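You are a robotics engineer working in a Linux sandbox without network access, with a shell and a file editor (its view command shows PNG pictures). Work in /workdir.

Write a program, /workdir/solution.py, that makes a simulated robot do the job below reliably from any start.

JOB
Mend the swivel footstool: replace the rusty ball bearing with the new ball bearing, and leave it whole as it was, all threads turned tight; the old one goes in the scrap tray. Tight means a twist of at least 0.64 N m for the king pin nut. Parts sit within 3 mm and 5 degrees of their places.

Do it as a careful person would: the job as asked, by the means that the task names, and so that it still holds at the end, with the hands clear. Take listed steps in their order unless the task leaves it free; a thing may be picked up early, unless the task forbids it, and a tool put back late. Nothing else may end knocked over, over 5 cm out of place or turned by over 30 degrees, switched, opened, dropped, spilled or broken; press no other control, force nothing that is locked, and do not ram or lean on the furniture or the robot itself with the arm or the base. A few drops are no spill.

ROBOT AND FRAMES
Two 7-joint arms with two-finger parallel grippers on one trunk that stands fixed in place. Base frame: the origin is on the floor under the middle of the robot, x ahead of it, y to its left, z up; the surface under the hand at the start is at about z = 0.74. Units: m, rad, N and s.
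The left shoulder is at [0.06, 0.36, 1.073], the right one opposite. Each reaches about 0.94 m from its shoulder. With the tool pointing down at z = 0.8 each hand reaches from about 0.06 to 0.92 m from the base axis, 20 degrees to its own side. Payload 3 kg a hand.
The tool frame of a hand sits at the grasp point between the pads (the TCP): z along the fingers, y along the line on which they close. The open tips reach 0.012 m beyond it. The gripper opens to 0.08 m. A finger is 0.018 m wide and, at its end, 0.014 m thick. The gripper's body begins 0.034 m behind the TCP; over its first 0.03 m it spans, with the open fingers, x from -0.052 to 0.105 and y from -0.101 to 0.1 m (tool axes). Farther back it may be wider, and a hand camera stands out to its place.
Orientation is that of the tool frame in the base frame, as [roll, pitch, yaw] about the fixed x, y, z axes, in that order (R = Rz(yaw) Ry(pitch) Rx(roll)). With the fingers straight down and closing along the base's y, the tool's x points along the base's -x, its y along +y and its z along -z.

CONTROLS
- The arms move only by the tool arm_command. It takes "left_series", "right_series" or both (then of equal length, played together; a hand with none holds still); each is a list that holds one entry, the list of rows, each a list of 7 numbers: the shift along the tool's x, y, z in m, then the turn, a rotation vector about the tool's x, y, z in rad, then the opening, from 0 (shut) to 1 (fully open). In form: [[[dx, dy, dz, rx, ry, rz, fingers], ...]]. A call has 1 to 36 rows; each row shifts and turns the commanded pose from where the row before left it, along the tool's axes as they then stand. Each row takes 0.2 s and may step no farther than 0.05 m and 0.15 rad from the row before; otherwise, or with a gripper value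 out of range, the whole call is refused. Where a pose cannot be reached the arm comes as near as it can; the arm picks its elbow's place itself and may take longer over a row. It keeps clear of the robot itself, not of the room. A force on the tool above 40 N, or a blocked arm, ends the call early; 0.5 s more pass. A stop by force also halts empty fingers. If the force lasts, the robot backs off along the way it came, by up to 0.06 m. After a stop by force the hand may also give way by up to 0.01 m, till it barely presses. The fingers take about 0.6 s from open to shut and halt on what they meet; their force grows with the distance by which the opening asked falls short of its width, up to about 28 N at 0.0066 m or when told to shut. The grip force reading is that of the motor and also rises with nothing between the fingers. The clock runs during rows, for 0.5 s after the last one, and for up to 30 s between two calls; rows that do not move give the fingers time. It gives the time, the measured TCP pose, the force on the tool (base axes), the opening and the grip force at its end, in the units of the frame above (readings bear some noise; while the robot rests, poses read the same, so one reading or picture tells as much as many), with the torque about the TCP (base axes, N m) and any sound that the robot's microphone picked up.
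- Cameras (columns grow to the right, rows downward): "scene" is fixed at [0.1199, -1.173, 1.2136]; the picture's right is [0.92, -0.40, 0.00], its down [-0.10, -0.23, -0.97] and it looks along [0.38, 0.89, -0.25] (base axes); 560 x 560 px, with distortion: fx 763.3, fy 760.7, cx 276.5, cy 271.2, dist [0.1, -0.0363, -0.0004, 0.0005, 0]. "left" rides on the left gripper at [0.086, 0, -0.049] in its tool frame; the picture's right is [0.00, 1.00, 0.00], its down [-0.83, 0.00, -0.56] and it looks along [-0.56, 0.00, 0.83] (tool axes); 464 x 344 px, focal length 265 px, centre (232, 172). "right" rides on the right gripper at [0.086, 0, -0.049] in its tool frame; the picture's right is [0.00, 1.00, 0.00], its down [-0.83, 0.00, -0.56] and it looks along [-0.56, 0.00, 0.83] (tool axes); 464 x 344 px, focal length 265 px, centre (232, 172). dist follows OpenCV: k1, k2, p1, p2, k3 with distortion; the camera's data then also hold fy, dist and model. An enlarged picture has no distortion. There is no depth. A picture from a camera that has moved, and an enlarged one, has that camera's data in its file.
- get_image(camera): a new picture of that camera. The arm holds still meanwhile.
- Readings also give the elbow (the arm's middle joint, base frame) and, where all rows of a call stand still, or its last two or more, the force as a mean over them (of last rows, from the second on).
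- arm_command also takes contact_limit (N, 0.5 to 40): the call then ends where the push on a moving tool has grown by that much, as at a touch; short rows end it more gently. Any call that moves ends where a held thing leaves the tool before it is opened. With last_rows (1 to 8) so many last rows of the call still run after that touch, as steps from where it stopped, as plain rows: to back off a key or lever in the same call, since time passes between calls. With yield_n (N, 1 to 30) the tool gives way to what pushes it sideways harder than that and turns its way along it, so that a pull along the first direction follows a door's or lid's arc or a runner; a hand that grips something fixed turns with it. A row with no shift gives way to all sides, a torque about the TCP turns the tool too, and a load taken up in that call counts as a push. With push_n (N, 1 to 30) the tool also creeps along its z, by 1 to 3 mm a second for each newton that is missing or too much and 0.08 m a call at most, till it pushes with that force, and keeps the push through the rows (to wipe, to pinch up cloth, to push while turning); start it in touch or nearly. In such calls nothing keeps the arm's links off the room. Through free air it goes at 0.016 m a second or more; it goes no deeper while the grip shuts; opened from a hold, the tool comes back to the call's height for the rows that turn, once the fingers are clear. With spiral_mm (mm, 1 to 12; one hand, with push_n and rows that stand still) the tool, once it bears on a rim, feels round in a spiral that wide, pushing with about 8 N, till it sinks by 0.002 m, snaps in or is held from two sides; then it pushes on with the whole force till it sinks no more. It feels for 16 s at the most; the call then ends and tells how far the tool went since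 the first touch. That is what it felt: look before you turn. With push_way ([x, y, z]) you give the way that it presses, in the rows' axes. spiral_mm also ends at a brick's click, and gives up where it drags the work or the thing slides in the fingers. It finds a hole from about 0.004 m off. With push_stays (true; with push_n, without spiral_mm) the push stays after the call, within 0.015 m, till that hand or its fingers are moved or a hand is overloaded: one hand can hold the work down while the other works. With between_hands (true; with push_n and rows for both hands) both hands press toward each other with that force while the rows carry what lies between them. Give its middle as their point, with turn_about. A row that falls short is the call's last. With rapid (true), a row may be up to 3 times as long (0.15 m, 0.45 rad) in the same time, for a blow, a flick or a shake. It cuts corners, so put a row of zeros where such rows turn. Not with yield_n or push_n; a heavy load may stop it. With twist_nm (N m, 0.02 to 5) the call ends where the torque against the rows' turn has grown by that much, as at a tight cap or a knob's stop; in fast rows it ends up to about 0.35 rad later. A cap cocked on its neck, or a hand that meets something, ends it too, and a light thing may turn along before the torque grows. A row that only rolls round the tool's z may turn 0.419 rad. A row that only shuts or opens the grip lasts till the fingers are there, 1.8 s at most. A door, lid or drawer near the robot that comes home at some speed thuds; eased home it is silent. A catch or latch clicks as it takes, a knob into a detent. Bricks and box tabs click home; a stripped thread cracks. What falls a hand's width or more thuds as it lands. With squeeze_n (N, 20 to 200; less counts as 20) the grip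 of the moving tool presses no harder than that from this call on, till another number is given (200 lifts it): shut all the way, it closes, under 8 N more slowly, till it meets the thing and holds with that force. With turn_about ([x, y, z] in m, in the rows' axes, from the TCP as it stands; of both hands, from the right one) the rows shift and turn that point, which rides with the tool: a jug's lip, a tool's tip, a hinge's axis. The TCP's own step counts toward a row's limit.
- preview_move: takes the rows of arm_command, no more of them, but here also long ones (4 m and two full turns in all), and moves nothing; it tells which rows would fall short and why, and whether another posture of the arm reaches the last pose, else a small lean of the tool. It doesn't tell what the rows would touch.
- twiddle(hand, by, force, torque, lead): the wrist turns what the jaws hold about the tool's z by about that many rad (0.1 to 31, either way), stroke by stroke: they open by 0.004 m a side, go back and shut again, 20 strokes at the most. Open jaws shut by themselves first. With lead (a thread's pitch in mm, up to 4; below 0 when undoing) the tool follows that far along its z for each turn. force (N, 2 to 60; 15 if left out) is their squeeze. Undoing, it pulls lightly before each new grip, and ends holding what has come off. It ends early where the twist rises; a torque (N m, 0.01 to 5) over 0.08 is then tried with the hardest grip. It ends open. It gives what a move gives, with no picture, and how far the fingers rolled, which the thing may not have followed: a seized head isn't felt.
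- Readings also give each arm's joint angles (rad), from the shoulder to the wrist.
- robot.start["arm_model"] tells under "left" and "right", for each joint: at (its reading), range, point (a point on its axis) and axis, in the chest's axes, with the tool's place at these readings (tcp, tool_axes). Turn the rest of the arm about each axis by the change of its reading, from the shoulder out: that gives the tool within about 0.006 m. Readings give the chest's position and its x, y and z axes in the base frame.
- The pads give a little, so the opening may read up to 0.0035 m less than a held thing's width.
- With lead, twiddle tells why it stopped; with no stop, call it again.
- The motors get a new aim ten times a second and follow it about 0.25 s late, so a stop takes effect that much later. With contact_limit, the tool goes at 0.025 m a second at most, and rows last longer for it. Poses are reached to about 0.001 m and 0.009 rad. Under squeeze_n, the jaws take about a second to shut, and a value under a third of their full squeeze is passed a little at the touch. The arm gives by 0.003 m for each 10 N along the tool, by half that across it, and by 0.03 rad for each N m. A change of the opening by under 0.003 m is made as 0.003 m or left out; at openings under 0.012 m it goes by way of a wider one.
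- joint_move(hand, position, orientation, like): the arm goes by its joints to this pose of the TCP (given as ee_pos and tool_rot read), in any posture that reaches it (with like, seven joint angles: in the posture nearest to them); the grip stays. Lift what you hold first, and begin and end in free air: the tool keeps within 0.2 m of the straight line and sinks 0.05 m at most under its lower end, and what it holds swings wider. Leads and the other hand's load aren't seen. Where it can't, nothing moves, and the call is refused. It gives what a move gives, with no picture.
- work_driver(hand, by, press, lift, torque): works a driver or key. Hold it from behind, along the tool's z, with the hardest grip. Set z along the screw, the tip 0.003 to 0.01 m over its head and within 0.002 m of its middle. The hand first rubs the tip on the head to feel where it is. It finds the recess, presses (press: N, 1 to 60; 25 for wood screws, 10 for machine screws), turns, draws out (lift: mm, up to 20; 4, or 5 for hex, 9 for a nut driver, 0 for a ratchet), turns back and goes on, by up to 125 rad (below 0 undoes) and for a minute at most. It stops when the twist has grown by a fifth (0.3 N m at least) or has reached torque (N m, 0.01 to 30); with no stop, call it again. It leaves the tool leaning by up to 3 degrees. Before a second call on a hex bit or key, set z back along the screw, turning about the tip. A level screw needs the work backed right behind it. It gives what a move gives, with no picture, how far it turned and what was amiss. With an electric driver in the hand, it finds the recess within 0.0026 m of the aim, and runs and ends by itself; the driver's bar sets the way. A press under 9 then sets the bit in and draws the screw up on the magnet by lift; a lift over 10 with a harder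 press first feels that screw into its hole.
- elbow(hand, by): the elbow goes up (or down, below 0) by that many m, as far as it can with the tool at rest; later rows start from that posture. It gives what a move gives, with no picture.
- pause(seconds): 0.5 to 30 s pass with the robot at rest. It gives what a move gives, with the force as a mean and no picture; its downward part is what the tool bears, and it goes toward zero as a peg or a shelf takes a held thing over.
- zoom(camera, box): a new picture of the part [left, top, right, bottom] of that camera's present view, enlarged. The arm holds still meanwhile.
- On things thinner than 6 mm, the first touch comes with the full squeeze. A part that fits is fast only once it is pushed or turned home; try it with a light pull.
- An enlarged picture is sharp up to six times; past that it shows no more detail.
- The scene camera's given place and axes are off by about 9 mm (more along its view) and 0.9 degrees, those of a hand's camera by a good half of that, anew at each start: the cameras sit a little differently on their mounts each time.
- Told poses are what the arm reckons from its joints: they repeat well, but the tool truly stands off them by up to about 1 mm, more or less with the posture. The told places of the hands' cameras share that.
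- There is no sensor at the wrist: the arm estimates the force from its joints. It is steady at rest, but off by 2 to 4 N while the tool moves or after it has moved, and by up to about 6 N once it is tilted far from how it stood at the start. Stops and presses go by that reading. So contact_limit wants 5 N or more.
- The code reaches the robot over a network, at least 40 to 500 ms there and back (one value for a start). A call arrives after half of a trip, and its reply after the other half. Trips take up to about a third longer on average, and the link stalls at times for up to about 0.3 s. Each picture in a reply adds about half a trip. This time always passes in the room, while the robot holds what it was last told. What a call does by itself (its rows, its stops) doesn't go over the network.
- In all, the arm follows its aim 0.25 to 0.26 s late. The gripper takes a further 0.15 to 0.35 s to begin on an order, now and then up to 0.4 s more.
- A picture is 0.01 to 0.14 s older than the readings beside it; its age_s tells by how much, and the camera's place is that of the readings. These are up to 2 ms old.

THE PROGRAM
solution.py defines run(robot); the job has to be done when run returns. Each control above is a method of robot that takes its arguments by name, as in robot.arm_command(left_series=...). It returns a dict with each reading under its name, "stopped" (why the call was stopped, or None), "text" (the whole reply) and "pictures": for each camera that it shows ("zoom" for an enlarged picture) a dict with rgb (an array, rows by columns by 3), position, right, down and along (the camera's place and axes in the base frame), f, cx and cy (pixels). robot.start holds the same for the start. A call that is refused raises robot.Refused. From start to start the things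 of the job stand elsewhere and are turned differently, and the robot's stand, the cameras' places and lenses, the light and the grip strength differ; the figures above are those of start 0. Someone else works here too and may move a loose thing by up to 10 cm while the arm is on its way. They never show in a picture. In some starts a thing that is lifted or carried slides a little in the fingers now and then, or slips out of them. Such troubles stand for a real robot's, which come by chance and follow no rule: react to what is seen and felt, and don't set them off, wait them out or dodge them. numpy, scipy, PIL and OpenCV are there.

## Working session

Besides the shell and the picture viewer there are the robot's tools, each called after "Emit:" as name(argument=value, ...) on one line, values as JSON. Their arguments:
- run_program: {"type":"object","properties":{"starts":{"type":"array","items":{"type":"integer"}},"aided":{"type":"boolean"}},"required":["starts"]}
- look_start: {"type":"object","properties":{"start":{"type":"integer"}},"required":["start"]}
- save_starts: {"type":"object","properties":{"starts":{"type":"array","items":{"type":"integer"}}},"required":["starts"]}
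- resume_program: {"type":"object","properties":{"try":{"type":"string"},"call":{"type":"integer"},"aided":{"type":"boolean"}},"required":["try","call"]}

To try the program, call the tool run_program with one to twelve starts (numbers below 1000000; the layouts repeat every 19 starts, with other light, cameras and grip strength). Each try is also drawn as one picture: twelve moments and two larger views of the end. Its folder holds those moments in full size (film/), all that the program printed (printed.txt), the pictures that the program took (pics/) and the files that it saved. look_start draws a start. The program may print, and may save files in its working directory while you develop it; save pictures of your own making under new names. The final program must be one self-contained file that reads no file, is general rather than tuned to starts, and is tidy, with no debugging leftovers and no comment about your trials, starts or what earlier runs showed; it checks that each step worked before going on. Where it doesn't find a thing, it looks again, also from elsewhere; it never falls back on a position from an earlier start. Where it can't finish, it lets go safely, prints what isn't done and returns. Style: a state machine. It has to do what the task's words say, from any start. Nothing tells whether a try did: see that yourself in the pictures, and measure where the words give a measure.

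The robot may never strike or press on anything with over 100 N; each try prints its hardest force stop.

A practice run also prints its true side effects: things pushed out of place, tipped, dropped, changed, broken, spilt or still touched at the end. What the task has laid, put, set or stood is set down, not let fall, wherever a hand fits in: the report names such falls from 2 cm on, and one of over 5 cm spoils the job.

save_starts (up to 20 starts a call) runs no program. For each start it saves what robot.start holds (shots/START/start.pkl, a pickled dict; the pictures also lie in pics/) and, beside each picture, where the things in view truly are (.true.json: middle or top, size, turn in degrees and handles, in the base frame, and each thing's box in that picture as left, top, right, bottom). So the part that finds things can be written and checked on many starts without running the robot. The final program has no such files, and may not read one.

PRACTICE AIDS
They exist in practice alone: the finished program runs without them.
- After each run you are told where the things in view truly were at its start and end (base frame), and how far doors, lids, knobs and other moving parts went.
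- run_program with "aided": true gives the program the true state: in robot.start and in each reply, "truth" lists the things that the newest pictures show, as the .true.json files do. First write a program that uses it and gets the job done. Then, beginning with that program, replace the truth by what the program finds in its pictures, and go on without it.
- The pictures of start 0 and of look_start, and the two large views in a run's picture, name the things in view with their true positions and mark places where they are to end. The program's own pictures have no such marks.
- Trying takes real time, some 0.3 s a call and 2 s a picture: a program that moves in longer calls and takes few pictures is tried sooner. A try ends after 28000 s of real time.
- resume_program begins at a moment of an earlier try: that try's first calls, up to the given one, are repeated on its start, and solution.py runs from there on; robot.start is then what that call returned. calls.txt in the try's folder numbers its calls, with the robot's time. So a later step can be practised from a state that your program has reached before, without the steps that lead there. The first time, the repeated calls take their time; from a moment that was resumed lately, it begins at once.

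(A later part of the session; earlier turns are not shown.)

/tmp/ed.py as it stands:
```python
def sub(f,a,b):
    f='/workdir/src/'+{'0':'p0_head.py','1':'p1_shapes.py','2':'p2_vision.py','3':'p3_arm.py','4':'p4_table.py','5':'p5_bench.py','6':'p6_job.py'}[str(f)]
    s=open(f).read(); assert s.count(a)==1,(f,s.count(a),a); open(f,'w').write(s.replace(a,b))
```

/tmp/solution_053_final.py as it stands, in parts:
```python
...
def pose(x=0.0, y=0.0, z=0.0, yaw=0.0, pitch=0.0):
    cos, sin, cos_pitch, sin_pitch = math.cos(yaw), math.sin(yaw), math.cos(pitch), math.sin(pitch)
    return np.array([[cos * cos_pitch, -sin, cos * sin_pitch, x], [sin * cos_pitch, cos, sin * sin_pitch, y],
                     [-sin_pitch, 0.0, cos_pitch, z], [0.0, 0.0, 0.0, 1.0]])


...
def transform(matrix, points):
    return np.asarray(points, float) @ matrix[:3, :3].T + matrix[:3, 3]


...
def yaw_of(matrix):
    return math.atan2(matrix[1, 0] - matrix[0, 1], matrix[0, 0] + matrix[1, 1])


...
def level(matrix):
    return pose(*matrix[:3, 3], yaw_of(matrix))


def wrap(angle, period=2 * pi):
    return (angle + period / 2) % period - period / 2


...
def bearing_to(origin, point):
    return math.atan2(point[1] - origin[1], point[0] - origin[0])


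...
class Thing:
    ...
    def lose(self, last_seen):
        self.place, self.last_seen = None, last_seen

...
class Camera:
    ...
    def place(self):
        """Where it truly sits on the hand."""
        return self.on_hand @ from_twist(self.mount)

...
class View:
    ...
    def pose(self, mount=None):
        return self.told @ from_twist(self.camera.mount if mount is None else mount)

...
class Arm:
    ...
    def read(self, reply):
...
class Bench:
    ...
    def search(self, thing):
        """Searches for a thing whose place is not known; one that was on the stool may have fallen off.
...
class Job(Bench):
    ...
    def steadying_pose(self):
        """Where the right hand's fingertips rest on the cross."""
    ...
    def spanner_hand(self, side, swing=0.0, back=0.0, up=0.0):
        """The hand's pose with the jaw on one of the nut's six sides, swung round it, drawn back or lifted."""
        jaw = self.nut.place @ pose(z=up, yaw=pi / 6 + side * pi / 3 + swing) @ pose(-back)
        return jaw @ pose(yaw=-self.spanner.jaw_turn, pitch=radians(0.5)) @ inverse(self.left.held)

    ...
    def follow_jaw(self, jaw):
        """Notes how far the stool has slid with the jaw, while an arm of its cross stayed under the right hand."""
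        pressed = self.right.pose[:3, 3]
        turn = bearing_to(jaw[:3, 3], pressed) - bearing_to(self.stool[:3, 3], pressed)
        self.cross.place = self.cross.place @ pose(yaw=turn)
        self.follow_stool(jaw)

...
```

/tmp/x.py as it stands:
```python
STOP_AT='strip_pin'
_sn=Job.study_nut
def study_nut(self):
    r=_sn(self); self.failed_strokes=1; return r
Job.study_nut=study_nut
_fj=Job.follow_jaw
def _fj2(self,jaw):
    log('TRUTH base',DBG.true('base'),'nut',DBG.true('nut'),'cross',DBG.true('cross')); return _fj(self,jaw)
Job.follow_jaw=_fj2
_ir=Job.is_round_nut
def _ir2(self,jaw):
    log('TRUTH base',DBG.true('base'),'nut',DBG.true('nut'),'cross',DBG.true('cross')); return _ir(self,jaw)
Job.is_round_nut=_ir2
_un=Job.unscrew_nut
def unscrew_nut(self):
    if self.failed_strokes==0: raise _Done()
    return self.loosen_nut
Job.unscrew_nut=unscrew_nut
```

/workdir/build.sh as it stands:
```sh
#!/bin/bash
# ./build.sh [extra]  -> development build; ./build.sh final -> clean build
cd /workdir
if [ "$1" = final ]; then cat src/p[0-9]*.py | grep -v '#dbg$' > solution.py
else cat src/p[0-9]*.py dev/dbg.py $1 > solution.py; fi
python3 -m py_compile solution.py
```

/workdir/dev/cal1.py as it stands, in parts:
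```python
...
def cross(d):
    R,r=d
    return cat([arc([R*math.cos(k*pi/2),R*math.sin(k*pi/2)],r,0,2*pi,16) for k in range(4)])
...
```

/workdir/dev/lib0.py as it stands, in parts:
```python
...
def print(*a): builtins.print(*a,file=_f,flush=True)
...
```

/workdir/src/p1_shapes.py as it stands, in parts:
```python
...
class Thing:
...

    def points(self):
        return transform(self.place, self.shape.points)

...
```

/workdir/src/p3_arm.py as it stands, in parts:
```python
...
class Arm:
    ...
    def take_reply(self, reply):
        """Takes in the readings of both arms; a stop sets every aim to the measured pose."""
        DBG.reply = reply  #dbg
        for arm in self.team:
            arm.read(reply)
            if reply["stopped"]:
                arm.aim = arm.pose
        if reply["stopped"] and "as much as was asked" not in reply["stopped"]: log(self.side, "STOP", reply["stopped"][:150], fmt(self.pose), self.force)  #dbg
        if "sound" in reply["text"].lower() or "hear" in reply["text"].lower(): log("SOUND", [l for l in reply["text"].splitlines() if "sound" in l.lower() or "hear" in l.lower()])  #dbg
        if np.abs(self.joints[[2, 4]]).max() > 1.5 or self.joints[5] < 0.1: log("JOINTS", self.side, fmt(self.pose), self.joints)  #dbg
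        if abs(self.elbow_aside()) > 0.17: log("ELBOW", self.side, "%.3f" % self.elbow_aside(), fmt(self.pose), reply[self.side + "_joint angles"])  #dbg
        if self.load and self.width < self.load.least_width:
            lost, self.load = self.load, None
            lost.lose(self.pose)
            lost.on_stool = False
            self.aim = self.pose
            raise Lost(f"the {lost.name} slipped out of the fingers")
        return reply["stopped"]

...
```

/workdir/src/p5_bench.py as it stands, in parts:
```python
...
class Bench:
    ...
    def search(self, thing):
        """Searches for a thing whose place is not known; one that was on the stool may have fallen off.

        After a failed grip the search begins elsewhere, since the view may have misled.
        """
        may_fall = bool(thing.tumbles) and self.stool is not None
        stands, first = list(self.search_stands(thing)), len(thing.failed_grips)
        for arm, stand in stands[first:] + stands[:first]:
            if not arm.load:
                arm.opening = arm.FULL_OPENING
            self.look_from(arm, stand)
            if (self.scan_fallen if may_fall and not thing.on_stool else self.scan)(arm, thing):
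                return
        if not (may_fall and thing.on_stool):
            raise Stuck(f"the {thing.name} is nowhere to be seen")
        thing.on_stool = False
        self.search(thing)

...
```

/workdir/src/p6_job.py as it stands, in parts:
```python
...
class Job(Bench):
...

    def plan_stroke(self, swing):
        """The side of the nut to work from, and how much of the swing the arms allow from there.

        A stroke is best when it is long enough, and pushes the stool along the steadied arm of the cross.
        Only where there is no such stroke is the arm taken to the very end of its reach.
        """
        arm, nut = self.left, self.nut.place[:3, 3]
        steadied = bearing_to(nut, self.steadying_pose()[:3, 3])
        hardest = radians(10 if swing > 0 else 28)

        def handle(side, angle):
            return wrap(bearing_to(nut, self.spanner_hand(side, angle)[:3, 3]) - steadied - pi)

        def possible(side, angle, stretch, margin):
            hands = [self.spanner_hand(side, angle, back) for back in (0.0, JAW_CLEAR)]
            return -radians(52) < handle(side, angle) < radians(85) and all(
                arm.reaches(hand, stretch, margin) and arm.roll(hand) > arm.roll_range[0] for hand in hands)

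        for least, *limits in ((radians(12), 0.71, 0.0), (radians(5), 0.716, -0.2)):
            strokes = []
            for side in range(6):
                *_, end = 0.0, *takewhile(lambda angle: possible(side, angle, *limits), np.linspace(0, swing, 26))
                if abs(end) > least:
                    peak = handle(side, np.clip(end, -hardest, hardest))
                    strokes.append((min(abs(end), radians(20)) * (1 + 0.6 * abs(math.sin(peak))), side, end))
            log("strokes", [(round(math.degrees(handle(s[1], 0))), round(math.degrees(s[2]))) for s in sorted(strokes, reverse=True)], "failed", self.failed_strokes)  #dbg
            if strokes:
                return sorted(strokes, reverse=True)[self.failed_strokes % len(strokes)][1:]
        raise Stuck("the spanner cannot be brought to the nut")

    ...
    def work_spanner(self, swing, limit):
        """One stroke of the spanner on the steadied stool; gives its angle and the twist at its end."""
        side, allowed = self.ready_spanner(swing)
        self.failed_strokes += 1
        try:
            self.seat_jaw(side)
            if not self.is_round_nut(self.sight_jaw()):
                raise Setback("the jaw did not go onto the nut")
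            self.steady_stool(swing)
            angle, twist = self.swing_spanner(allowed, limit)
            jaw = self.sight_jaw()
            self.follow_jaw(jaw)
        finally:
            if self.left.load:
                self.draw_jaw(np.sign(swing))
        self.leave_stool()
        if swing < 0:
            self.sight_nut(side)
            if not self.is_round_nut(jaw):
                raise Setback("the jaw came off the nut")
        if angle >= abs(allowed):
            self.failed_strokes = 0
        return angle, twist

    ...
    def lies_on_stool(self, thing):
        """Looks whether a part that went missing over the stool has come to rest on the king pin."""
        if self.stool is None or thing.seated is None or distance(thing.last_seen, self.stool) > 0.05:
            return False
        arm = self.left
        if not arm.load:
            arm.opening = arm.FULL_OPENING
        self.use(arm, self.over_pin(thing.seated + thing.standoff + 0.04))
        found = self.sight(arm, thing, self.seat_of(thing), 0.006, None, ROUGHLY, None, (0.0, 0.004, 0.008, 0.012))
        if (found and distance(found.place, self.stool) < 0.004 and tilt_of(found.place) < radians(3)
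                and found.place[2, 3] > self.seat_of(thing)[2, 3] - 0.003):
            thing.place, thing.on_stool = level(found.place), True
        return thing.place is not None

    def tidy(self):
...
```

```bash
cd /workdir; cat > /tmp/strokes.py <<'E'
import re, glob, numpy as np
rows=[]
for d in sorted(glob.glob('runs/04[4-9]_start*')+glob.glob('runs/05[0-4]_start*')):
    try: t=open(d+'/log.txt',errors='ignore').read()
    except: continue
    t=re.sub(r'\n\s+(?=[-\d]\d*\.\d*\s)(?![\d.]+ p\d)',' ',t)
    opts=None; tw=None
    for l in t.splitlines():
        m=re.search(r'strokes (\[.*\]) failed (\d+)',l)
        if m:
            o=eval(m.group(1))
            if o: opts=(o,int(m.group(2)))
        m=re.search(r'twists \[(.*?)\] to ([\d.]+)°.*widths \[(.*?)\]',l)
        if m: tw=([float(x) for x in m.group(1).split()],float(m.group(2)),[float(x) for x in m.group(3).split()])
        m=re.search(r' slid \[(.*?)\]',l)
        if m and opts and tw:
            s=np.array([float(x) for x in m.group(1).split()])
            h,e=opts[0][opts[1]%len(opts[0])]
            rows.append((np.sign(e),h,e,tw[1],max(tw[0]),tw[0][-1],max(tw[2]or[0]),np.linalg.norm(s),opts[1],d[5:],opts[0]))
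            tw=None
for r in sorted(rows,key=lambda r:(r[0],r[1])):
    if r[0]>0 and r[4]>1.05: print("%+d h%4d allowed%4d got%5.1f peak%5.2f last%5.2f prise%4.1f slid%5.1f f%d %s %s"%r)
print()
T=[r for r in rows if r[0]<0]
print(len(T),'tighten; slides >2.5:')
for r in sorted(T,key=lambda r:r[1]):
    if r[7]>2.5 or r[6]>1: print("%+d h%4d allowed%4d got%5.1f peak%5.2f last%5.2f prise%4.1f slid%5.1f f%d %s %s"%r)
E
python3 /tmp/strokes.py
```

```text
+1 h -50 allowed  45 got 45.0 peak 1.57 last 0.06 prise 0.7 slid  1.7 f0 046_start61 [(-50, 45), (10, 45)]
+1 h -50 allowed  45 got 45.0 peak 1.56 last 0.12 prise 0.5 slid  1.7 f0 050_start102 [(-50, 45), (10, 45)]
+1 h -49 allowed  45 got 45.0 peak 1.42 last 0.27 prise 0.8 slid  1.5 f0 046_start64 [(-49, 45), (11, 45)]
+1 h -49 allowed  45 got 45.0 peak 1.84 last 0.45 prise 0.6 slid  1.6 f0 052_start140 [(-49, 45), (11, 45)]
+1 h -47 allowed  45 got 45.0 peak 1.60 last 0.29 prise 0.3 slid  2.0 f0 050_start114 [(-47, 45), (13, 45)]
+1 h -46 allowed  45 got 45.0 peak 1.54 last 0.05 prise 0.4 slid  1.7 f0 046_start76 [(-46, 45), (14, 45)]
+1 h -46 allowed  45 got 13.8 peak 1.42 last 1.42 prise 1.7 slid  3.7 f0 050_start95 [(-46, 45), (14, 45)]
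+1 h -46 allowed  45 got 45.0 peak 1.33 last 0.15 prise 0.4 slid  2.7 f0 052_start133 [(-46, 45), (14, 45)]
+1 h -42 allowed  45 got 13.8 peak 1.52 last 1.37 prise 1.7 slid  2.3 f0 052_start136 [(-42, 45), (18, 45)]
+1 h -42 allowed  45 got 45.0 peak 1.79 last 0.26 prise 1.1 slid  1.8 f0 052_start98 [(-42, 45), (18, 45)]
+1 h -40 allowed  45 got 17.2 peak 1.64 last 1.64 prise 2.1 slid  6.1 f1 054_start1005 [(20, 45), (-40, 45)]
+1 h -39 allowed  45 got 45.0 peak 1.55 last 0.39 prise 1.1 slid  2.4 f1 050_start98 [(21, 45), (-39, 45)]
+1 h -39 allowed  45 got 13.8 peak 1.19 last 1.04 prise 1.7 slid  5.2 f3 054_start1005 [(21, 45), (-39, 45)]
+1 h -37 allowed  45 got 45.0 peak 1.56 last 0.15 prise 1.0 slid  2.4 f1 052_start136 [(23, 45), (-37, 45)]
+1 h -29 allowed  45 got 45.0 peak 1.45 last 0.17 prise 0.7 slid  1.8 f1 054_start1008 [(31, 34), (-29, 45)]
+1 h -25 allowed  45 got 13.8 peak 1.20 last 1.10 prise 1.8 slid  6.2 f1 054_start1002 [(35, 34), (-25, 45)]
+1 h -25 allowed  45 got 13.8 peak 1.32 last 1.32 prise 1.7 slid  5.9 f3 054_start1002 [(35, 29), (-25, 45)]
+1 h -21 allowed  45 got 20.6 peak 1.40 last 1.40 prise 1.5 slid  7.0 f1 054_start139 [(39, 34), (-21, 45)]
+1 h -16 allowed  45 got 13.8 peak 1.30 last 1.10 prise 1.5 slid  7.1 f3 054_start139 [(44, 23), (-16, 45)]
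+1 h -14 allowed  45 got 20.6 peak 1.30 last 1.30 prise 1.7 slid 10.3 f1 054_start141 [(46, 20), (-14, 45)]
+1 h -13 allowed  45 got 17.2 peak 1.18 last 1.18 prise 2.2 slid 10.0 f3 054_start1001 [(47, 14), (-13, 45)]
+1 h -13 allowed  45 got 45.0 peak 1.28 last 0.02 prise 1.1 slid  5.9 f6 054_start1001 [(-13, 45)]
+1 h -13 allowed  45 got 13.8 peak 1.23 last 1.18 prise 1.7 slid  5.8 f1 054_start127 [(47, 18), (-13, 45)]
+1 h -12 allowed  45 got 13.8 peak 1.16 last 1.13 prise 2.0 slid  7.4 f1 054_start1001 [(48, 18), (-12, 45)]
+1 h -12 allowed  45 got 17.2 peak 1.19 last 0.97 prise 2.0 slid 11.3 f4 054_start1001 [(-12, 45)]
+1 h -12 allowed  45 got 17.2 peak 1.14 last 1.14 prise 1.9 slid  7.4 f3 054_start127 [(48, 14), (-12, 45)]
+1 h -12 allowed  45 got 45.0 peak 1.41 last 0.21 prise 1.3 slid  7.2 f1 054_start146 [(48, 18), (-12, 45)]
+1 h -10 allowed  45 got 45.0 peak 1.31 last 0.25 prise 0.2 slid  4.2 f3 054_start141 [(-10, 45)]
+1 h  -9 allowed  45 got 45.0 peak 1.26 last 0.26 prise 1.4 slid  6.4 f4 054_start127 [(-9, 45)]
+1 h  -5 allowed  45 got 45.0 peak 1.43 last-0.00 prise 0.4 slid  1.8 f1 054_start1000 [(55, 22), (-5, 45)]
+1 h  -2 allowed  45 got 45.0 peak 1.06 last 0.34 prise 0.1 slid  2.7 f0 052_start146 [(-2, 45)]
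+1 h   9 allowed  45 got 45.0 peak 1.55 last 0.36 prise 0.7 slid  4.0 f1 054_start1011 [(-51, 45), (9, 45)]
+1 h  12 allowed  45 got 45.0 peak 1.42 last-0.03 prise 0.1 slid  1.8 f0 046_start62 [(12, 45), (72, 13)]
+1 h  14 allowed  45 got 45.0 peak 1.45 last 0.26 prise 1.0 slid  5.5 f1 054_start1007 [(-46, 45), (14, 45)]
+1 h  16 allowed  45 got 45.0 peak 1.40 last 0.38 prise 1.2 slid  4.7 f1 050_start95 [(-44, 45), (16, 45)]
+1 h  18 allowed  45 got 45.0 peak 1.26 last 0.13 prise 0.2 slid  2.4 f1 054_start1010 [(-42, 45), (18, 45)]
+1 h  20 allowed  45 got 45.0 peak 1.56 last 0.52 prise 0.4 slid  1.4 f0 046_start78 [(20, 45)]
+1 h  21 allowed  45 got 45.0 peak 1.40 last 0.20 prise 0.4 slid  1.4 f0 046_start74 [(21, 45), (-39, 45)]
+1 h  21 allowed  45 got 45.0 peak 1.29 last-0.04 prise 0.3 slid  2.3 f0 050_start93 [(21, 45), (-39, 45)]
+1 h  21 allowed  45 got 45.0 peak 1.56 last-0.00 prise 0.2 slid  1.4 f0 052_start78 [(21, 45)]
+1 h  22 allowed  45 got 45.0 peak 1.50 last-0.03 prise 0.4 slid  2.2 f4 054_start1005 [(22, 45), (-38, 45)]
+1 h  24 allowed  45 got 45.0 peak 1.36 last 0.02 prise 0.3 slid  1.5 f0 046_start67 [(24, 45), (-36, 45)]
+1 h  31 allowed  45 got 45.0 peak 1.38 last 0.16 prise 0.4 slid  1.9 f0 046_start75 [(31, 45)]
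+1 h  31 allowed  40 got 39.6 peak 1.59 last 0.41 prise 0.3 slid  1.6 f0 046_start77 [(31, 40), (-29, 45)]
+1 h  32 allowed  41 got 41.4 peak 1.56 last 0.24 prise 0.3 slid  2.7 f0 050_start96 [(32, 41), (-28, 45)]
+1 h  35 allowed  40 got 39.6 peak 1.37 last 0.38 prise 0.0 slid  2.1 f0 046_start71 [(35, 40), (-25, 45)]
+1 h  35 allowed  25 got 25.2 peak 1.46 last 0.59 prise 0.3 slid  4.2 f4 054_start1002 [(35, 25), (-25, 45)]
+1 h  37 allowed  41 got 41.4 peak 1.48 last 0.12 prise 0.3 slid  1.7 f0 046_start73 [(37, 41), (-23, 45)]
+1 h  38 allowed  41 got 41.4 peak 1.44 last 0.17 prise 0.2 slid  3.8 f0 050_start92 [(38, 41), (-22, 45)]
+1 h  39 allowed  40 got 39.6 peak 1.42 last 0.44 prise 0.3 slid  2.0 f0 050_start101 [(39, 40), (-21, 45)]
+1 h  40 allowed  32 got 32.4 peak 1.29 last 0.05 prise 0.3 slid  2.1 f0 052_start139 [(40, 32), (-20, 45)]
+1 h  44 allowed  20 got 19.8 peak 1.30 last 0.44 prise 0.3 slid  1.6 f4 054_start139 [(44, 20), (-16, 45)]
+1 h  45 allowed  27 got 27.0 peak 1.55 last 0.72 prise 0.7 slid  2.9 f0 050_start103 [(45, 27), (-15, 45)]
+1 h  45 allowed  20 got 19.8 peak 1.55 last 1.15 prise 0.9 slid  3.4 f0 052_start103 [(45, 20), (-15, 45)]
+1 h  45 allowed  20 got 19.8 peak 1.29 last 0.77 prise 0.2 slid  1.5 f0 052_start141 [(45, 20), (-15, 45)]
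+1 h  47 allowed  25 got 25.2 peak 1.48 last 0.80 prise 0.2 slid  2.0 f0 049_start89 [(47, 25), (-13, 45)]
+1 h  47 allowed  25 got 25.2 peak 1.50 last 0.52 prise 0.7 slid  2.2 f0 050_start127 [(47, 25), (-13, 45)]
+1 h  47 allowed  25 got 25.2 peak 1.56 last 0.46 prise 0.2 slid  1.8 f0 050_start89 [(47, 25), (-13, 45)]
+1 h  47 allowed  20 got 19.8 peak 1.39 last 1.04 prise 0.3 slid  1.4 f0 052_start108 [(47, 20), (-13, 45)]
+1 h  48 allowed  36 got 36.0 peak 1.41 last 0.03 prise 0.2 slid  1.9 f0 046_start72 [(48, 36)]
+1 h  48 allowed  25 got 25.2 peak 1.53 last 0.85 prise 0.3 slid  2.1 f0 050_start108 [(48, 25), (-12, 45)]
+1 h  48 allowed  18 got 18.0 peak 1.42 last 1.19 prise 0.7 slid  3.4 f0 052_start127 [(48, 18), (-12, 45)]
+1 h  48 allowed  18 got 18.0 peak 1.66 last 1.34 prise 0.5 slid  3.4 f0 052_start146 [(48, 18), (-12, 45)]
+1 h  48 allowed  20 got 19.8 peak 1.40 last 0.95 prise 0.2 slid  1.0 f0 052_start89 [(48, 20), (-12, 45)]

47 tighten; slides >2.5:
```

```bash
cd /workdir; cat dev/ed.py; grep -n "failed_strokes\|last_seen" src/*.py; sed -n 1,87p src/p0_head.py
```

```text
def sub(f,a,b):
    f='/workdir/src/'+{'0':'p0_head.py','1':'p1_shapes.py','2':'p2_vision.py','3':'p3_arm.py','4':'p4_table.py','5':'p5_bench.py','6':'p6_job.py'}[str(f)]
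    s=open(f).read(); assert s.count(a)==1,(f,s.count(a),a); open(f,'w').write(s.replace(a,b))
src/p1_shapes.py:120:        self.place = self.last_seen = self.home = None
src/p1_shapes.py:124:    def lose(self, last_seen):
src/p1_shapes.py:125:        self.place, self.last_seen = None, last_seen
src/p5_bench.py:444:        if thing.last_seen is not None:
src/p5_bench.py:445:            if self.stool is not None and distance(thing.last_seen, self.stool) < 0.15:
src/p5_bench.py:446:                yaws = bearing_to(thing.last_seen[:3, 3], self.stool[:3, 3]) + np.radians([0, 70, -70, 140, -140])
src/p5_bench.py:449:                target = np.r_[thing.last_seen[:2, 3] + shift, 1.05]
src/p5_bench.py:746:            thing.last_seen, thing.failed_grips = pose(*shift) @ thing.last_seen, []
src/p6_job.py:18:        self.failed_strokes = 0
src/p6_job.py:207:        if self.failed_strokes % 3 == 2:
src/p6_job.py:208:            self.failed_strokes += 1
src/p6_job.py:212:            self.failed_strokes = 0
src/p6_job.py:234:        self.failed_strokes = 0
src/p6_job.py:489:            log("strokes", [(round(math.degrees(handle(s[1], 0))), round(math.degrees(s[2]))) for s in sorted(strokes, reverse=True)], "failed", self.failed_strokes)  #dbg
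src/p6_job.py:491:                return sorted(strokes, reverse=True)[self.failed_strokes % len(strokes)][1:]
src/p6_job.py:652:        self.failed_strokes += 1
src/p6_job.py:670:            self.failed_strokes = 0
src/p6_job.py:710:            missing = thing.place is None and thing.last_seen is not None and not self.holder(thing)
src/p6_job.py:721:        if self.stool is None or thing.seated is None or distance(thing.last_seen, self.stool) > 0.05:
src/p6_job.py:751:            thing.last_seen = None
"""Mend the swivel footstool: swap its rusty ball bearing for the new one.

The left hand does the work on the stool. The right hand steadies the stool
against the spanner and carries what lies out of the left hand's reach. Things
are found by matching their outlines in the pictures of the hand cameras.

Poses are 4x4 matrices. A thing's frame lies in the middle of its top face. A
hand's frame lies at its TCP, z toward the wrist and x away from its camera.
"""
import math
from collections import Counter, namedtuple
from contextlib import suppress
from itertools import product, takewhile
from math import pi, radians

import cv2
import numpy as np
from scipy.ndimage import gaussian_filter1d
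from scipy.spatial import KDTree
from scipy.spatial.transform import Rotation


# ---------------------------------------------------------------- poses

def pose(x=0.0, y=0.0, z=0.0, yaw=0.0, pitch=0.0):
    cos, sin, cos_pitch, sin_pitch = math.cos(yaw), math.sin(yaw), math.cos(pitch), math.sin(pitch)
    return np.array([[cos * cos_pitch, -sin, cos * sin_pitch, x], [sin * cos_pitch, cos, sin * sin_pitch, y],
                     [-sin_pitch, 0.0, cos_pitch, z], [0.0, 0.0, 0.0, 1.0]])


def from_twist(twist):
    """The pose of a shift followed by a rotation vector."""
    matrix = np.eye(4)
    matrix[:3, :3] = Rotation.from_rotvec(twist[3:]).as_matrix()
    matrix[:3, 3] = twist[:3]
    return matrix


def rolled(angle):
    return from_twist([0, 0, 0, angle, 0, 0])


def to_twist(matrix):
    return np.r_[matrix[:3, 3], Rotation.from_matrix(matrix[:3, :3]).as_rotvec()]


def inverse(matrix):
    return np.linalg.inv(matrix)


def transform(matrix, points):
    return np.asarray(points, float) @ matrix[:3, :3].T + matrix[:3, 3]


def raised(matrix, height):
    return pose(z=height) @ matrix


def yaw_of(matrix):
    return math.atan2(matrix[1, 0] - matrix[0, 1], matrix[0, 0] + matrix[1, 1])


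def tilt_of(matrix):
    return math.acos(np.clip(matrix[2, 2], -1.0, 1.0))


def level(matrix):
    return pose(*matrix[:3, 3], yaw_of(matrix))


def wrap(angle, period=2 * pi):
    return (angle + period / 2) % period - period / 2


def distance(a, b):
    """The horizontal distance between two poses."""
    return float(np.linalg.norm(a[:2, 3] - b[:2, 3]))


def angle_between(a, b):
    return math.acos(np.clip(((a[:3, :3] * b[:3, :3]).sum() - 1) / 2, -1.0, 1.0))


def bearing_to(origin, point):
    return math.atan2(point[1] - origin[1], point[0] - origin[0])
```

```bash
cd /workdir; cat > /tmp/e.py <<'E'
exec(open('dev/ed.py').read())
sub(6,"""        self.failed_strokes = 0
        self.seat_on_base""","""        self.failed_strokes = []
        self.finger_trials = 0
        self.seat_on_base""")
sub(6,"""        if self.failed_strokes % 3 == 2:
            self.failed_strokes += 1
""","""        if len(self.failed_strokes) >= 2 * (self.finger_trials + 1):
            self.finger_trials += 1
""")
sub(6,"""            self.failed_strokes = 0
            return self.unscrew_nut""","""            self.failed_strokes.clear()
            return self.unscrew_nut""")
sub(6,"""        self.failed_strokes = 0
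        return self.strip_pin""","""        self.failed_strokes.clear()
        return self.strip_pin""")
sub(6,"""    def plan_stroke(self, swing):
        \"\"\"The side of the nut to work from, and how much of the swing the arms allow from there.

        A stroke is best when it is long enough, and pushes the stool along the steadied arm of the cross.
        Only where there is no such stroke is the arm taken to the very end of its reach.
        \"\"\"
        arm, nut = self.left, self.nut.place[:3, 3]
        steadied = bearing_to(nut, self.steadying_pose()[:3, 3])
        hardest = radians(10 if swing > 0 else 28)

        def handle(side, angle):
            return wrap(bearing_to(nut, self.spanner_hand(side, angle)[:3, 3]) - steadied - pi)
""","""    def shank_bearing(self, side, swing=0.0):
        return bearing_to(self.nut.place[:3, 3], self.spanner_hand(side, swing)[:3, 3])

    def plan_stroke(self, swing):
        \"\"\"The side of the nut to work from, and how much of the swing the arms allow from there.

        A stroke is best when it is long enough, pushes the stool along the steadied arm of the cross, and has not
        failed from that side. Only where there is no other stroke is the arm taken to the very end of its reach.
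        \"\"\"
        arm = self.left
        steadied = bearing_to(self.nut.place[:3, 3], self.steadying_pose()[:3, 3])
        hardest = radians(10 if swing > 0 else 28)

        def handle(side, angle):
            return wrap(self.shank_bearing(side, angle) - steadied - pi)

        def worth(side, end):
            along = abs(math.sin(handle(side, np.clip(end, -hardest, hardest))))
            failures = sum(abs(wrap(self.shank_bearing(side) - failed)) < pi / 6 for failed in self.failed_strokes)
            return min(abs(end), radians(20)) * (1 + 0.6 * along) * 0.85 ** failures
""")
sub(6,"""                    peak = handle(side, np.clip(end, -hardest, hardest))
                    strokes.append((min(abs(end), radians(20)) * (1 + 0.6 * abs(math.sin(peak))), side, end))
""","""                    strokes.append((worth(side, end), side, end))
""")
sub(6,'''"failed", self.failed_strokes)  #dbg''','''"failed 0 of", len(self.failed_strokes))  #dbg''')
sub(6,"""                return sorted(strokes, reverse=True)[self.failed_strokes % len(strokes)][1:]""","""                return max(strokes)[1:]""")
sub(6,"""        self.failed_strokes += 1
        try:""","""        self.failed_strokes.append(self.shank_bearing(side))
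        try:""")
sub(6,"""            self.follow_jaw(jaw)
        finally:""","""            self.follow_jaw(jaw)
        except Lost:
            self.failed_strokes.pop()
            raise
        finally:""")
sub(6,"""        if angle >= abs(allowed):
            self.failed_strokes = 0""","""        if angle >= abs(allowed):
            self.failed_strokes.clear()""")
# the turn of a symmetric thing that has been found again
sub(1,"""    def points(self):
        return transform(self.place""","""    def recall_turn(self):
        \"\"\"Of the turns in which it looks as it does now, takes it to have the one nearest to the last that it had.\"\"\"
        if self.period and self.last_seen is not None:
            turn = yaw_of(self.last_seen) - yaw_of(self.place)
            self.place = self.place @ pose(yaw=turn - wrap(turn, self.period))

    def points(self):
        return transform(self.place""")
sub(3,"""            lost.lose(self.pose)
""","""            lost.lose(pose(*self.pose[:3, 3], yaw_of(self.pose @ self.held)))
""")
sub(5,"""            if (self.scan_fallen if may_fall and not thing.on_stool else self.scan)(arm, thing):
                return
""","""            if (self.scan_fallen if may_fall and not thing.on_stool else self.scan)(arm, thing):
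                thing.recall_turn()
                return
""")
sub(6,"""            thing.place, thing.on_stool = level(found.place), True
        return""","""            thing.place, thing.on_stool = level(found.place), True
            thing.recall_turn()
        return""")
E
python3 /tmp/e.py; grep -n "failed_strokes" dev/*.py /tmp/x.py; grep -n "\.held *=\|\.held," src/*.py | head -20; ./build.sh final; python3 dev/lint.py; ./build.sh; cat dev/x_drop.py | head -80
```

```text
dev/x_lean.py:6:    self.failed_strokes=rng.randrange(2)
/tmp/x.py:4:    r=_sn(self); self.failed_strokes=1; return r
/tmp/x.py:16:    if self.failed_strokes==0: raise _Done()
src/p3_arm.py:33:        self.load = self.held = None
src/p5_bench.py:97:            return 0.85 * np.abs(transform(arm.held, arm.load.shape.points)).max()
src/p5_bench.py:523:            arm.held = held
src/p5_bench.py:588:        arm.held = inverse(grip)
src/p5_bench.py:614:        arm.load, arm.held = thing, held
src/p5_bench.py:637:        points = transform(arm.aim, np.vstack([transform(arm.held, arm.load.shape.points), HAND_OUTLINE]))
src/p6_job.py:230:            arm.held = pose(y=arm.midline) @ inverse(nut.grips[0])
unused local turn moved
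unused local points surroundings
unused local side __init__
unused local trial misfit
unused local mount misfit
unused local x hand_room
unused local y hand_room
unused local z hand_room
unused local guess right_way_round
unused local centred strewn
unused local middle strewn
unused local wrist_room usable
unused local is_roomy usable
unused local reach cross_check
unused local pitches sight_load
unused local yaw plan_pinch
unused local way plan_pinch
unused local point plan_pinch
unused local height lay_out
unused local across plan_drag
unused local view study_seat
unused local way study_seat
unused local floor tray_places
unused local start start_nut
unused local point steadying_pose
unused local across seat_jaw
unused local sway seat_jaw
unused local start seat_jaw
unused local rest seat_jaw
unused globals {'run'}
unused methods set() unused attrs set()
unknown attrs {'WRIST_ASIDE', 'MIDDLE', 'WRIST_BEHIND', 'CELL', 'FULL_OPENING', 'TOOL_AXES'}
long []

import random as _rd
MOST_VISITS=16
_play=Arm.play
_drops=Counter()
def _dplay(self,poses,**o):
    job=DBG.job
    if not hasattr(DBG,'rng'): DBG.rng=_rd.Random(SEED+int(1e4*sum(job.robot.start['left_ee_pos']))+int(1e4*job.robot.start['right_ee_pos'][1]))
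    t=self.load
    if t is not None and job.stool is not None and self.opening==0 and t.name in DROP and not (t.on_stool and t.place is not None) and self.pose[2,3]>0.80:
        p,most,near=DROP[t.name]
        k=DBG.rng.randrange(len(poses))
        if _drops[t.name]<most and sum(_drops.values())<TOTAL and distance(poses[k],job.stool)<near and DBG.rng.random()<p:
            _drops[t.name]+=1
            if k:
                s=_play(self,poses[:k],**o)
                if s: return s
            log('INDUCED DROP',t.name,fmt(self.pose),fmt(self.pose@self.held),'stool',fmt(job.stool))
            self.robot.arm_command(**{self.side+'_series':[[[0]*6+[min(1,(self.width+0.008)/0.08)]]*7]})
            _play(self,[self.aim]*4)
            return _play(self,poses[k:],**o)
    return _play(self,poses,**o)
Arm.play=_dplay
```

Emit:
run_program(starts=[1001,1005,1007,1010,108,136,95,1024,1025,1026,1027,1028], aided=true)

```text
start 1001: the program ran to its end; ended at 1420 s after 673 calls; force stops 0; side effects: none; picture: runs/055_start1001/film.png
truly, at the start (base frame, m): footstool base middle [0.584, 0.256, 0.812], turned -39.0 degrees; new ball bearing middle [0.701, -0.005, 0.745], turned -67.0 degrees; bearing ring middle [0.584, 0.256, 0.862], turned -39.0 degrees; seat cross middle [0.584, 0.256, 0.871], turned -39.0 degrees; round wooden seat middle [0.584, 0.256, 0.886], turned -39.0 degrees; swivel scrap top [0.661, -0.246, 0.744], turned -98.0 degrees; leaflet middle [0.874, -0.224, 0.873], turned -92.0 degrees; scrap tray middle [0.661, -0.246, 0.752], turned -98.0 degrees; spanner middle [0.487, -0.126, 0.745], turned -80.0 degrees
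truly, at the end (base frame, m): footstool base middle [0.577, 0.257, 0.812], turned -39.0 degrees; bearing ring middle [0.578, 0.257, 0.862], turned -37.0 degrees; seat cross middle [0.578, 0.257, 0.871], turned -37.0 degrees; round wooden seat middle [0.578, 0.258, 0.886], turned -37.0 degrees; king pin nut middle [0.577, 0.257, 0.88], turned 112.0 degrees; rusty ball bearing middle [0.661, -0.248, 0.749], turned -113.0 degrees; swivel scrap top [0.661, -0.246, 0.744], turned -98.0 degrees; scrap tray middle [0.661, -0.246, 0.752], turned -98.0 degrees
Trying again, since the ring slipped out of the fingers.
Trying again, since the cross slipped out of the fingers.
Trying again, since the spanner slipped out of the fingers.
Trying again, since the spanner slipped out of the fingers.
The footstool is mended.

start 1005: the program ran to its end; ended at 1366 s after 600 calls; force stops 0; side effects: none; picture: runs/055_start1005/film.png
truly, at the start (base frame, m): footstool base middle [0.719, 0.366, 0.812], turned -68.0 degrees; new ball bearing middle [0.792, 0.119, 0.745], turned -115.0 degrees; seat cross middle [0.719, 0.366, 0.871], turned -68.0 degrees; round wooden seat middle [0.719, 0.366, 0.886], turned -68.0 degrees; swivel scrap top [0.726, -0.06, 0.744], turned -87.0 degrees; spanner middle [0.602, 0.021, 0.745], turned -102.0 degrees; scrap tray middle [0.726, -0.06, 0.752], turned -87.0 degrees
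truly, at the end (base frame, m): footstool base middle [0.718, 0.367, 0.812], turned -67.0 degrees; bearing ring middle [0.719, 0.367, 0.862], turned -75.0 degrees; seat cross middle [0.719, 0.366, 0.871], turned -67.0 degrees; round wooden seat middle [0.72, 0.366, 0.886], turned -67.0 degrees; king pin nut middle [0.718, 0.367, 0.88], turned 59.0 degrees; rusty ball bearing middle [0.727, -0.06, 0.749], turned -162.0 degrees; swivel scrap top [0.726, -0.06, 0.744], turned -87.0 degrees
Trying again, since the spanner slipped out of the fingers.
Trying again, since the fingers missed the new bearing.
Trying again, since the new bearing is not where it was.
The footstool is mended.

start 1007: the program ran to its end; ended at 1882 s after 687 calls; force stops 0; side effects: none; picture: runs/055_start1007/film.png
truly, at the start (base frame, m): footstool base middle [0.582, 0.16, 0.812], turned -78.0 degrees; new ball bearing middle [0.629, -0.108, 0.745], turned -116.0 degrees; bearing ring middle [0.582, 0.16, 0.862], turned -78.0 degrees; seat cross middle [0.582, 0.16, 0.871], turned -78.0 degrees; round wooden seat middle [0.582, 0.16, 0.886], turned -78.0 degrees; rusty ball bearing middle [0.582, 0.16, 0.853], turned -78.0 degrees; swivel scrap top [0.64, -0.254, 0.744], turned -83.0 degrees; leaflet middle [0.823, -0.259, 0.873], turned -89.0 degrees; scrap tray middle [0.64, -0.254, 0.752], turned -83.0 degrees; spanner middle [0.495, -0.21, 0.745], turned -111.0 degrees
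truly, at the end (base frame, m): footstool base middle [0.582, 0.161, 0.812], turned -78.0 degrees; new ball bearing middle [0.582, 0.161, 0.853], turned -137.0 degrees; bearing ring middle [0.582, 0.161, 0.862], turned -84.0 degrees; seat cross middle [0.581, 0.161, 0.871], turned -78.0 degrees; round wooden seat middle [0.581, 0.161, 0.886], turned -78.0 degrees; king pin nut middle [0.582, 0.161, 0.88], turned 96.0 degrees; rusty ball bearing middle [0.64, -0.254, 0.749], turned -138.0 degrees; swivel scrap top [0.64, -0.254, 0.744], turned -83.0 degrees; spanner middle [0.498, -0.211, 0.745], turned -112.0 degrees; scrap tray middle [0.64, -0.254, 0.752], turned -83.0 degrees
Trying again, since the spanner slipped out of the fingers.
The footstool is mended.

start 1010: the program ran to its end; ended at 1086 s after 503 calls; force stops 0; side effects: none; picture: runs/055_start1010/film.png
truly, at the start (base frame, m): footstool base middle [0.606, 0.281, 0.812], turned -8.0 degrees; new ball bearing middle [0.717, 0.013, 0.745], turned -103.0 degrees; seat cross middle [0.606, 0.281, 0.871], turned -8.0 degrees; round wooden seat middle [0.606, 0.281, 0.886], turned -8.0 degrees; king pin nut middle [0.606, 0.281, 0.88], turned -8.0 degrees; swivel scrap top [0.711, -0.14, 0.744], turned -92.0 degrees; spanner middle [0.587, -0.025, 0.745], turned -109.0 degrees
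truly, at the end (base frame, m): footstool base middle [0.606, 0.282, 0.812], turned -8.0 degrees; bearing ring middle [0.606, 0.282, 0.862], turned -40.0 degrees; seat cross middle [0.605, 0.282, 0.871], turned -7.0 degrees; round wooden seat middle [0.605, 0.283, 0.886], turned -6.0 degrees; king pin nut middle [0.606, 0.282, 0.88], turned 112.0 degrees; rusty ball bearing middle [0.712, -0.14, 0.749], turned -79.0 degrees; swivel scrap top [0.711, -0.14, 0.744], turned -92.0 degrees
The footstool is mended.

start 108: the program ran to its end; ended at 1222 s after 620 calls; force stops 0; side effects: none; picture: runs/055_start108/film.png
truly, at the start (base frame, m): footstool base middle [0.584, 0.255, 0.812], turned -39.0 degrees; new ball bearing middle [0.701, -0.005, 0.745], turned -67.0 degrees; seat cross middle [0.584, 0.255, 0.871], turned -39.0 degrees; round wooden seat middle [0.584, 0.255, 0.886], turned -39.0 degrees; swivel scrap top [0.661, -0.247, 0.744], turned -98.0 degrees; spanner middle [0.487, -0.126, 0.745], turned -80.0 degrees
truly, at the end (base frame, m): footstool base middle [0.584, 0.255, 0.812], turned -39.0 degrees; bearing ring middle [0.584, 0.256, 0.862], turned -74.0 degrees; seat cross middle [0.583, 0.256, 0.871], turned -38.0 degrees; round wooden seat middle [0.583, 0.256, 0.886], turned -37.0 degrees; king pin nut middle [0.584, 0.255, 0.88], turned 110.0 degrees; rusty ball bearing middle [0.662, -0.247, 0.749], turned -120.0 degrees; swivel scrap top [0.661, -0.247, 0.744], turned -98.0 degrees; scrap tray middle [0.661, -0.247, 0.752], turned -98.0 degrees
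Trying again, since the rusty bearing slipped out of the fingers.
Trying again, since the rusty bearing slipped out of the fingers.
The footstool is mended.

start 136: the program ran to its end; ended at 1124 s after 554 calls; force stops 0; side effects: none; picture: runs/055_start136/film.png
truly, at the start (base frame, m): footstool base middle [0.606, 0.281, 0.812], turned -8.0 degrees; new ball bearing middle [0.717, 0.013, 0.745], turned -103.0 degrees; seat cross middle [0.606, 0.281, 0.871], turned -8.0 degrees; round wooden seat middle [0.606, 0.281, 0.886], turned -8.0 degrees; king pin nut middle [0.606, 0.281, 0.88], turned -8.0 degrees; swivel scrap top [0.711, -0.14, 0.744], turned -92.0 degrees; spanner middle [0.587, -0.025, 0.745], turned -109.0 degrees
truly, at the end (base frame, m): footstool base middle [0.604, 0.288, 0.812], turned -6.0 degrees; bearing ring middle [0.605, 0.287, 0.862], turned -12.0 degrees; seat cross middle [0.605, 0.287, 0.871], turned -6.0 degrees; round wooden seat middle [0.605, 0.287, 0.886], turned -5.0 degrees; king pin nut middle [0.604, 0.288, 0.88], turned 111.0 degrees; rusty ball bearing middle [0.711, -0.139, 0.749], turned -78.0 degrees; swivel scrap top [0.711, -0.14, 0.744], turned -92.0 degrees
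Trying again, since the cross slipped out of the fingers.
The footstool is mended.

start 95: the program ran to its end; ended at 1294 s after 586 calls; force stops 0; side effects: none; picture: runs/055_start95/film.png
truly, at the start (base frame, m): footstool base middle [0.582, 0.16, 0.812], turned -78.0 degrees; new ball bearing middle [0.629, -0.108, 0.745], turned -116.0 degrees; bearing ring middle [0.582, 0.16, 0.862], turned -78.0 degrees; seat cross middle [0.582, 0.16, 0.871], turned -78.0 degrees; round wooden seat middle [0.582, 0.16, 0.886], turned -78.0 degrees; swivel scrap top [0.64, -0.254, 0.744], turned -83.0 degrees; spanner middle [0.495, -0.21, 0.745], turned -111.0 degrees; scrap tray middle [0.64, -0.254, 0.752], turned -83.0 degrees; leaflet middle [0.823, -0.259, 0.873], turned -89.0 degrees
truly, at the end (base frame, m): footstool base middle [0.579, 0.164, 0.812], turned -76.0 degrees; bearing ring middle [0.579, 0.164, 0.862], turned -87.0 degrees; seat cross middle [0.579, 0.164, 0.871], turned -75.0 degrees; round wooden seat middle [0.579, 0.164, 0.886], turned -76.0 degrees; king pin nut middle [0.579, 0.164, 0.88], turned 101.0 degrees; rusty ball bearing middle [0.642, -0.255, 0.749], turned -135.0 degrees; swivel scrap top [0.64, -0.254, 0.744], turned -83.0 degrees; spanner middle [0.496, -0.211, 0.745], turned -111.0 degrees; scrap tray middle [0.64, -0.254, 0.752], turned -83.0 degrees
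The footstool is mended.

start 1024: the program ran to its end; ended at 1160 s after 559 calls; force stops 0; side effects: none; picture: runs/055_start1024/film.png
truly, at the start (base frame, m): footstool base middle [0.719, 0.366, 0.812], turned -68.0 degrees; new ball bearing middle [0.792, 0.119, 0.745], turned -115.0 degrees; seat cross middle [0.719, 0.366, 0.871], turned -68.0 degrees; round wooden seat middle [0.719, 0.366, 0.886], turned -68.0 degrees; king pin nut middle [0.719, 0.366, 0.88], turned -68.0 degrees; swivel scrap top [0.726, -0.06, 0.744], turned -87.0 degrees; spanner middle [0.602, 0.021, 0.745], turned -102.0 degrees; scrap tray middle [0.726, -0.06, 0.752], turned -87.0 degrees; leaflet middle [0.961, -0.067, 0.873], turned -88.0 degrees
truly, at the end (base frame, m): footstool base middle [0.718, 0.365, 0.812], turned -68.0 degrees; bearing ring middle [0.719, 0.366, 0.862], turned -70.0 degrees; seat cross middle [0.718, 0.366, 0.871], turned -67.0 degrees; round wooden seat middle [0.718, 0.366, 0.886], turned -68.0 degrees; king pin nut middle [0.718, 0.365, 0.88], turned 1.0 degrees; rusty ball bearing middle [0.724, -0.061, 0.749], turned -155.0 degrees; swivel scrap top [0.726, -0.06, 0.744], turned -87.0 degrees
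Trying again, since the seat slipped out of the fingers.
Trying again, since the fingers came down on top of the seat.
Trying again, since the seat is not where it was.
The footstool is mended.

start 1025: the program ran to its end; ended at 1390 s after 641 calls; force stops 0; side effects: none; picture: runs/055_start1025/film.png
truly, at the start (base frame, m): footstool base middle [0.799, 0.236, 0.812], turned -6.0 degrees; new ball bearing middle [0.75, -0.055, 0.745], turned -107.0 degrees; seat cross middle [0.799, 0.236, 0.871], turned -6.0 degrees; round wooden seat middle [0.799, 0.236, 0.886], turned -6.0 degrees; swivel scrap top [0.756, -0.232, 0.744], turned -105.0 degrees; spanner middle [0.617, -0.192, 0.745], turned -83.0 degrees; scrap tray middle [0.756, -0.232, 0.752], turned -105.0 degrees
truly, at the end (base frame, m): footstool base middle [0.799, 0.236, 0.812], turned -6.0 degrees; bearing ring middle [0.8, 0.236, 0.862], turned -16.0 degrees; seat cross middle [0.799, 0.236, 0.871], turned -7.0 degrees; round wooden seat middle [0.799, 0.236, 0.886], turned -7.0 degrees; king pin nut middle [0.799, 0.236, 0.88], turned 113.0 degrees; rusty ball bearing middle [0.758, -0.232, 0.749], turned -111.0 degrees; swivel scrap top [0.756, -0.232, 0.744], turned -105.0 degrees
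Trying again, since the spanner slipped out of the fingers.
Trying again, since the new bearing is not where it was.
Trying again, since the ring slipped out of the fingers.
The footstool is mended.

start 1026: the program ran to its end; ended at 1272 s after 638 calls; force stops 0; side effects: none; picture: runs/055_start1026/film.png
truly, at the start (base frame, m): footstool base middle [0.582, 0.161, 0.812], turned -78.0 degrees; new ball bearing middle [0.629, -0.108, 0.745], turned -116.0 degrees; seat cross middle [0.582, 0.161, 0.871], turned -78.0 degrees; round wooden seat middle [0.582, 0.161, 0.886], turned -78.0 degrees; king pin nut middle [0.582, 0.161, 0.88], turned -78.0 degrees; swivel scrap top [0.64, -0.254, 0.744], turned -83.0 degrees; spanner middle [0.495, -0.21, 0.745], turned -111.0 degrees; scrap tray middle [0.64, -0.254, 0.752], turned -83.0 degrees; leaflet middle [0.823, -0.259, 0.873], turned -89.0 degrees
truly, at the end (base frame, m): footstool base middle [0.579, 0.164, 0.812], turned -76.0 degrees; bearing ring middle [0.58, 0.164, 0.862], turned -91.0 degrees; seat cross middle [0.58, 0.163, 0.871], turned -74.0 degrees; round wooden seat middle [0.58, 0.163, 0.886], turned -75.0 degrees; rusty ball bearing middle [0.64, -0.255, 0.749], turned -135.0 degrees; swivel scrap top [0.64, -0.254, 0.744], turned -83.0 degrees; spanner middle [0.495, -0.209, 0.745], turned -110.0 degrees; scrap tray middle [0.64, -0.254, 0.752], turned -83.0 degrees
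Trying again, since the fingers came down on top of the cross.
Trying again, since the cross is not where it was.
The footstool is mended.

start 1027: the program ran to its end; ended at 1272 s after 599 calls; force stops 0; side effects: none; picture: runs/055_start1027/film.png
truly, at the start (base frame, m): footstool base middle [0.572, 0.247, 0.812], turned 5.0 degrees; new ball bearing middle [0.743, 0.009, 0.745], turned -92.0 degrees; bearing ring middle [0.572, 0.247, 0.862], turned 5.0 degrees; seat cross middle [0.572, 0.247, 0.871], turned 5.0 degrees; round wooden seat middle [0.572, 0.247, 0.886], turned 5.0 degrees; rusty ball bearing middle [0.572, 0.247, 0.853], turned 5.0 degrees; swivel scrap top [0.715, -0.127, 0.744], turned -86.0 degrees; scrap tray middle [0.715, -0.127, 0.752], turned -86.0 degrees; leaflet middle [0.893, -0.044, 0.873], turned -87.0 degrees; spanner middle [0.587, -0.032, 0.745], turned -85.0 degrees
truly, at the end (base frame, m): footstool base middle [0.572, 0.246, 0.812], turned 5.0 degrees; new ball bearing middle [0.573, 0.246, 0.853], turned -57.0 degrees; bearing ring middle [0.573, 0.247, 0.862], turned -28.0 degrees; seat cross middle [0.572, 0.246, 0.871], turned 5.0 degrees; round wooden seat middle [0.572, 0.246, 0.886], turned 5.0 degrees; king pin nut middle [0.572, 0.246, 0.88], turned 168.0 degrees; rusty ball bearing middle [0.716, -0.127, 0.749], turned -70.0 degrees; swivel scrap top [0.715, -0.127, 0.744], turned -86.0 degrees
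The footstool is mended.

start 1028: the program ran to its end; ended at 1171 s after 571 calls; force stops 0; side effects: none; picture: runs/055_start1028/film.png
truly, at the start (base frame, m): footstool base middle [0.785, 0.167, 0.812], turned -19.0 degrees; new ball bearing middle [0.701, -0.126, 0.745], turned -69.0 degrees; seat cross middle [0.785, 0.167, 0.871], turned -19.0 degrees; round wooden seat middle [0.785, 0.167, 0.886], turned -19.0 degrees; swivel scrap top [0.677, -0.242, 0.744], turned -90.0 degrees; spanner middle [0.556, -0.2, 0.745], turned -75.0 degrees; scrap tray middle [0.677, -0.242, 0.752], turned -90.0 degrees
truly, at the end (base frame, m): footstool base middle [0.784, 0.167, 0.812], turned -19.0 degrees; bearing ring middle [0.785, 0.167, 0.862], turned 12.0 degrees; seat cross middle [0.784, 0.167, 0.871], turned -21.0 degrees; round wooden seat middle [0.784, 0.167, 0.886], turned -20.0 degrees; king pin nut middle [0.784, 0.167, 0.88], turned 108.0 degrees; rusty ball bearing middle [0.676, -0.241, 0.749], turned -96.0 degrees; swivel scrap top [0.677, -0.242, 0.744], turned -90.0 degrees; spanner middle [0.556, -0.2, 0.745], turned -75.0 degrees
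The footstool is mended.
```

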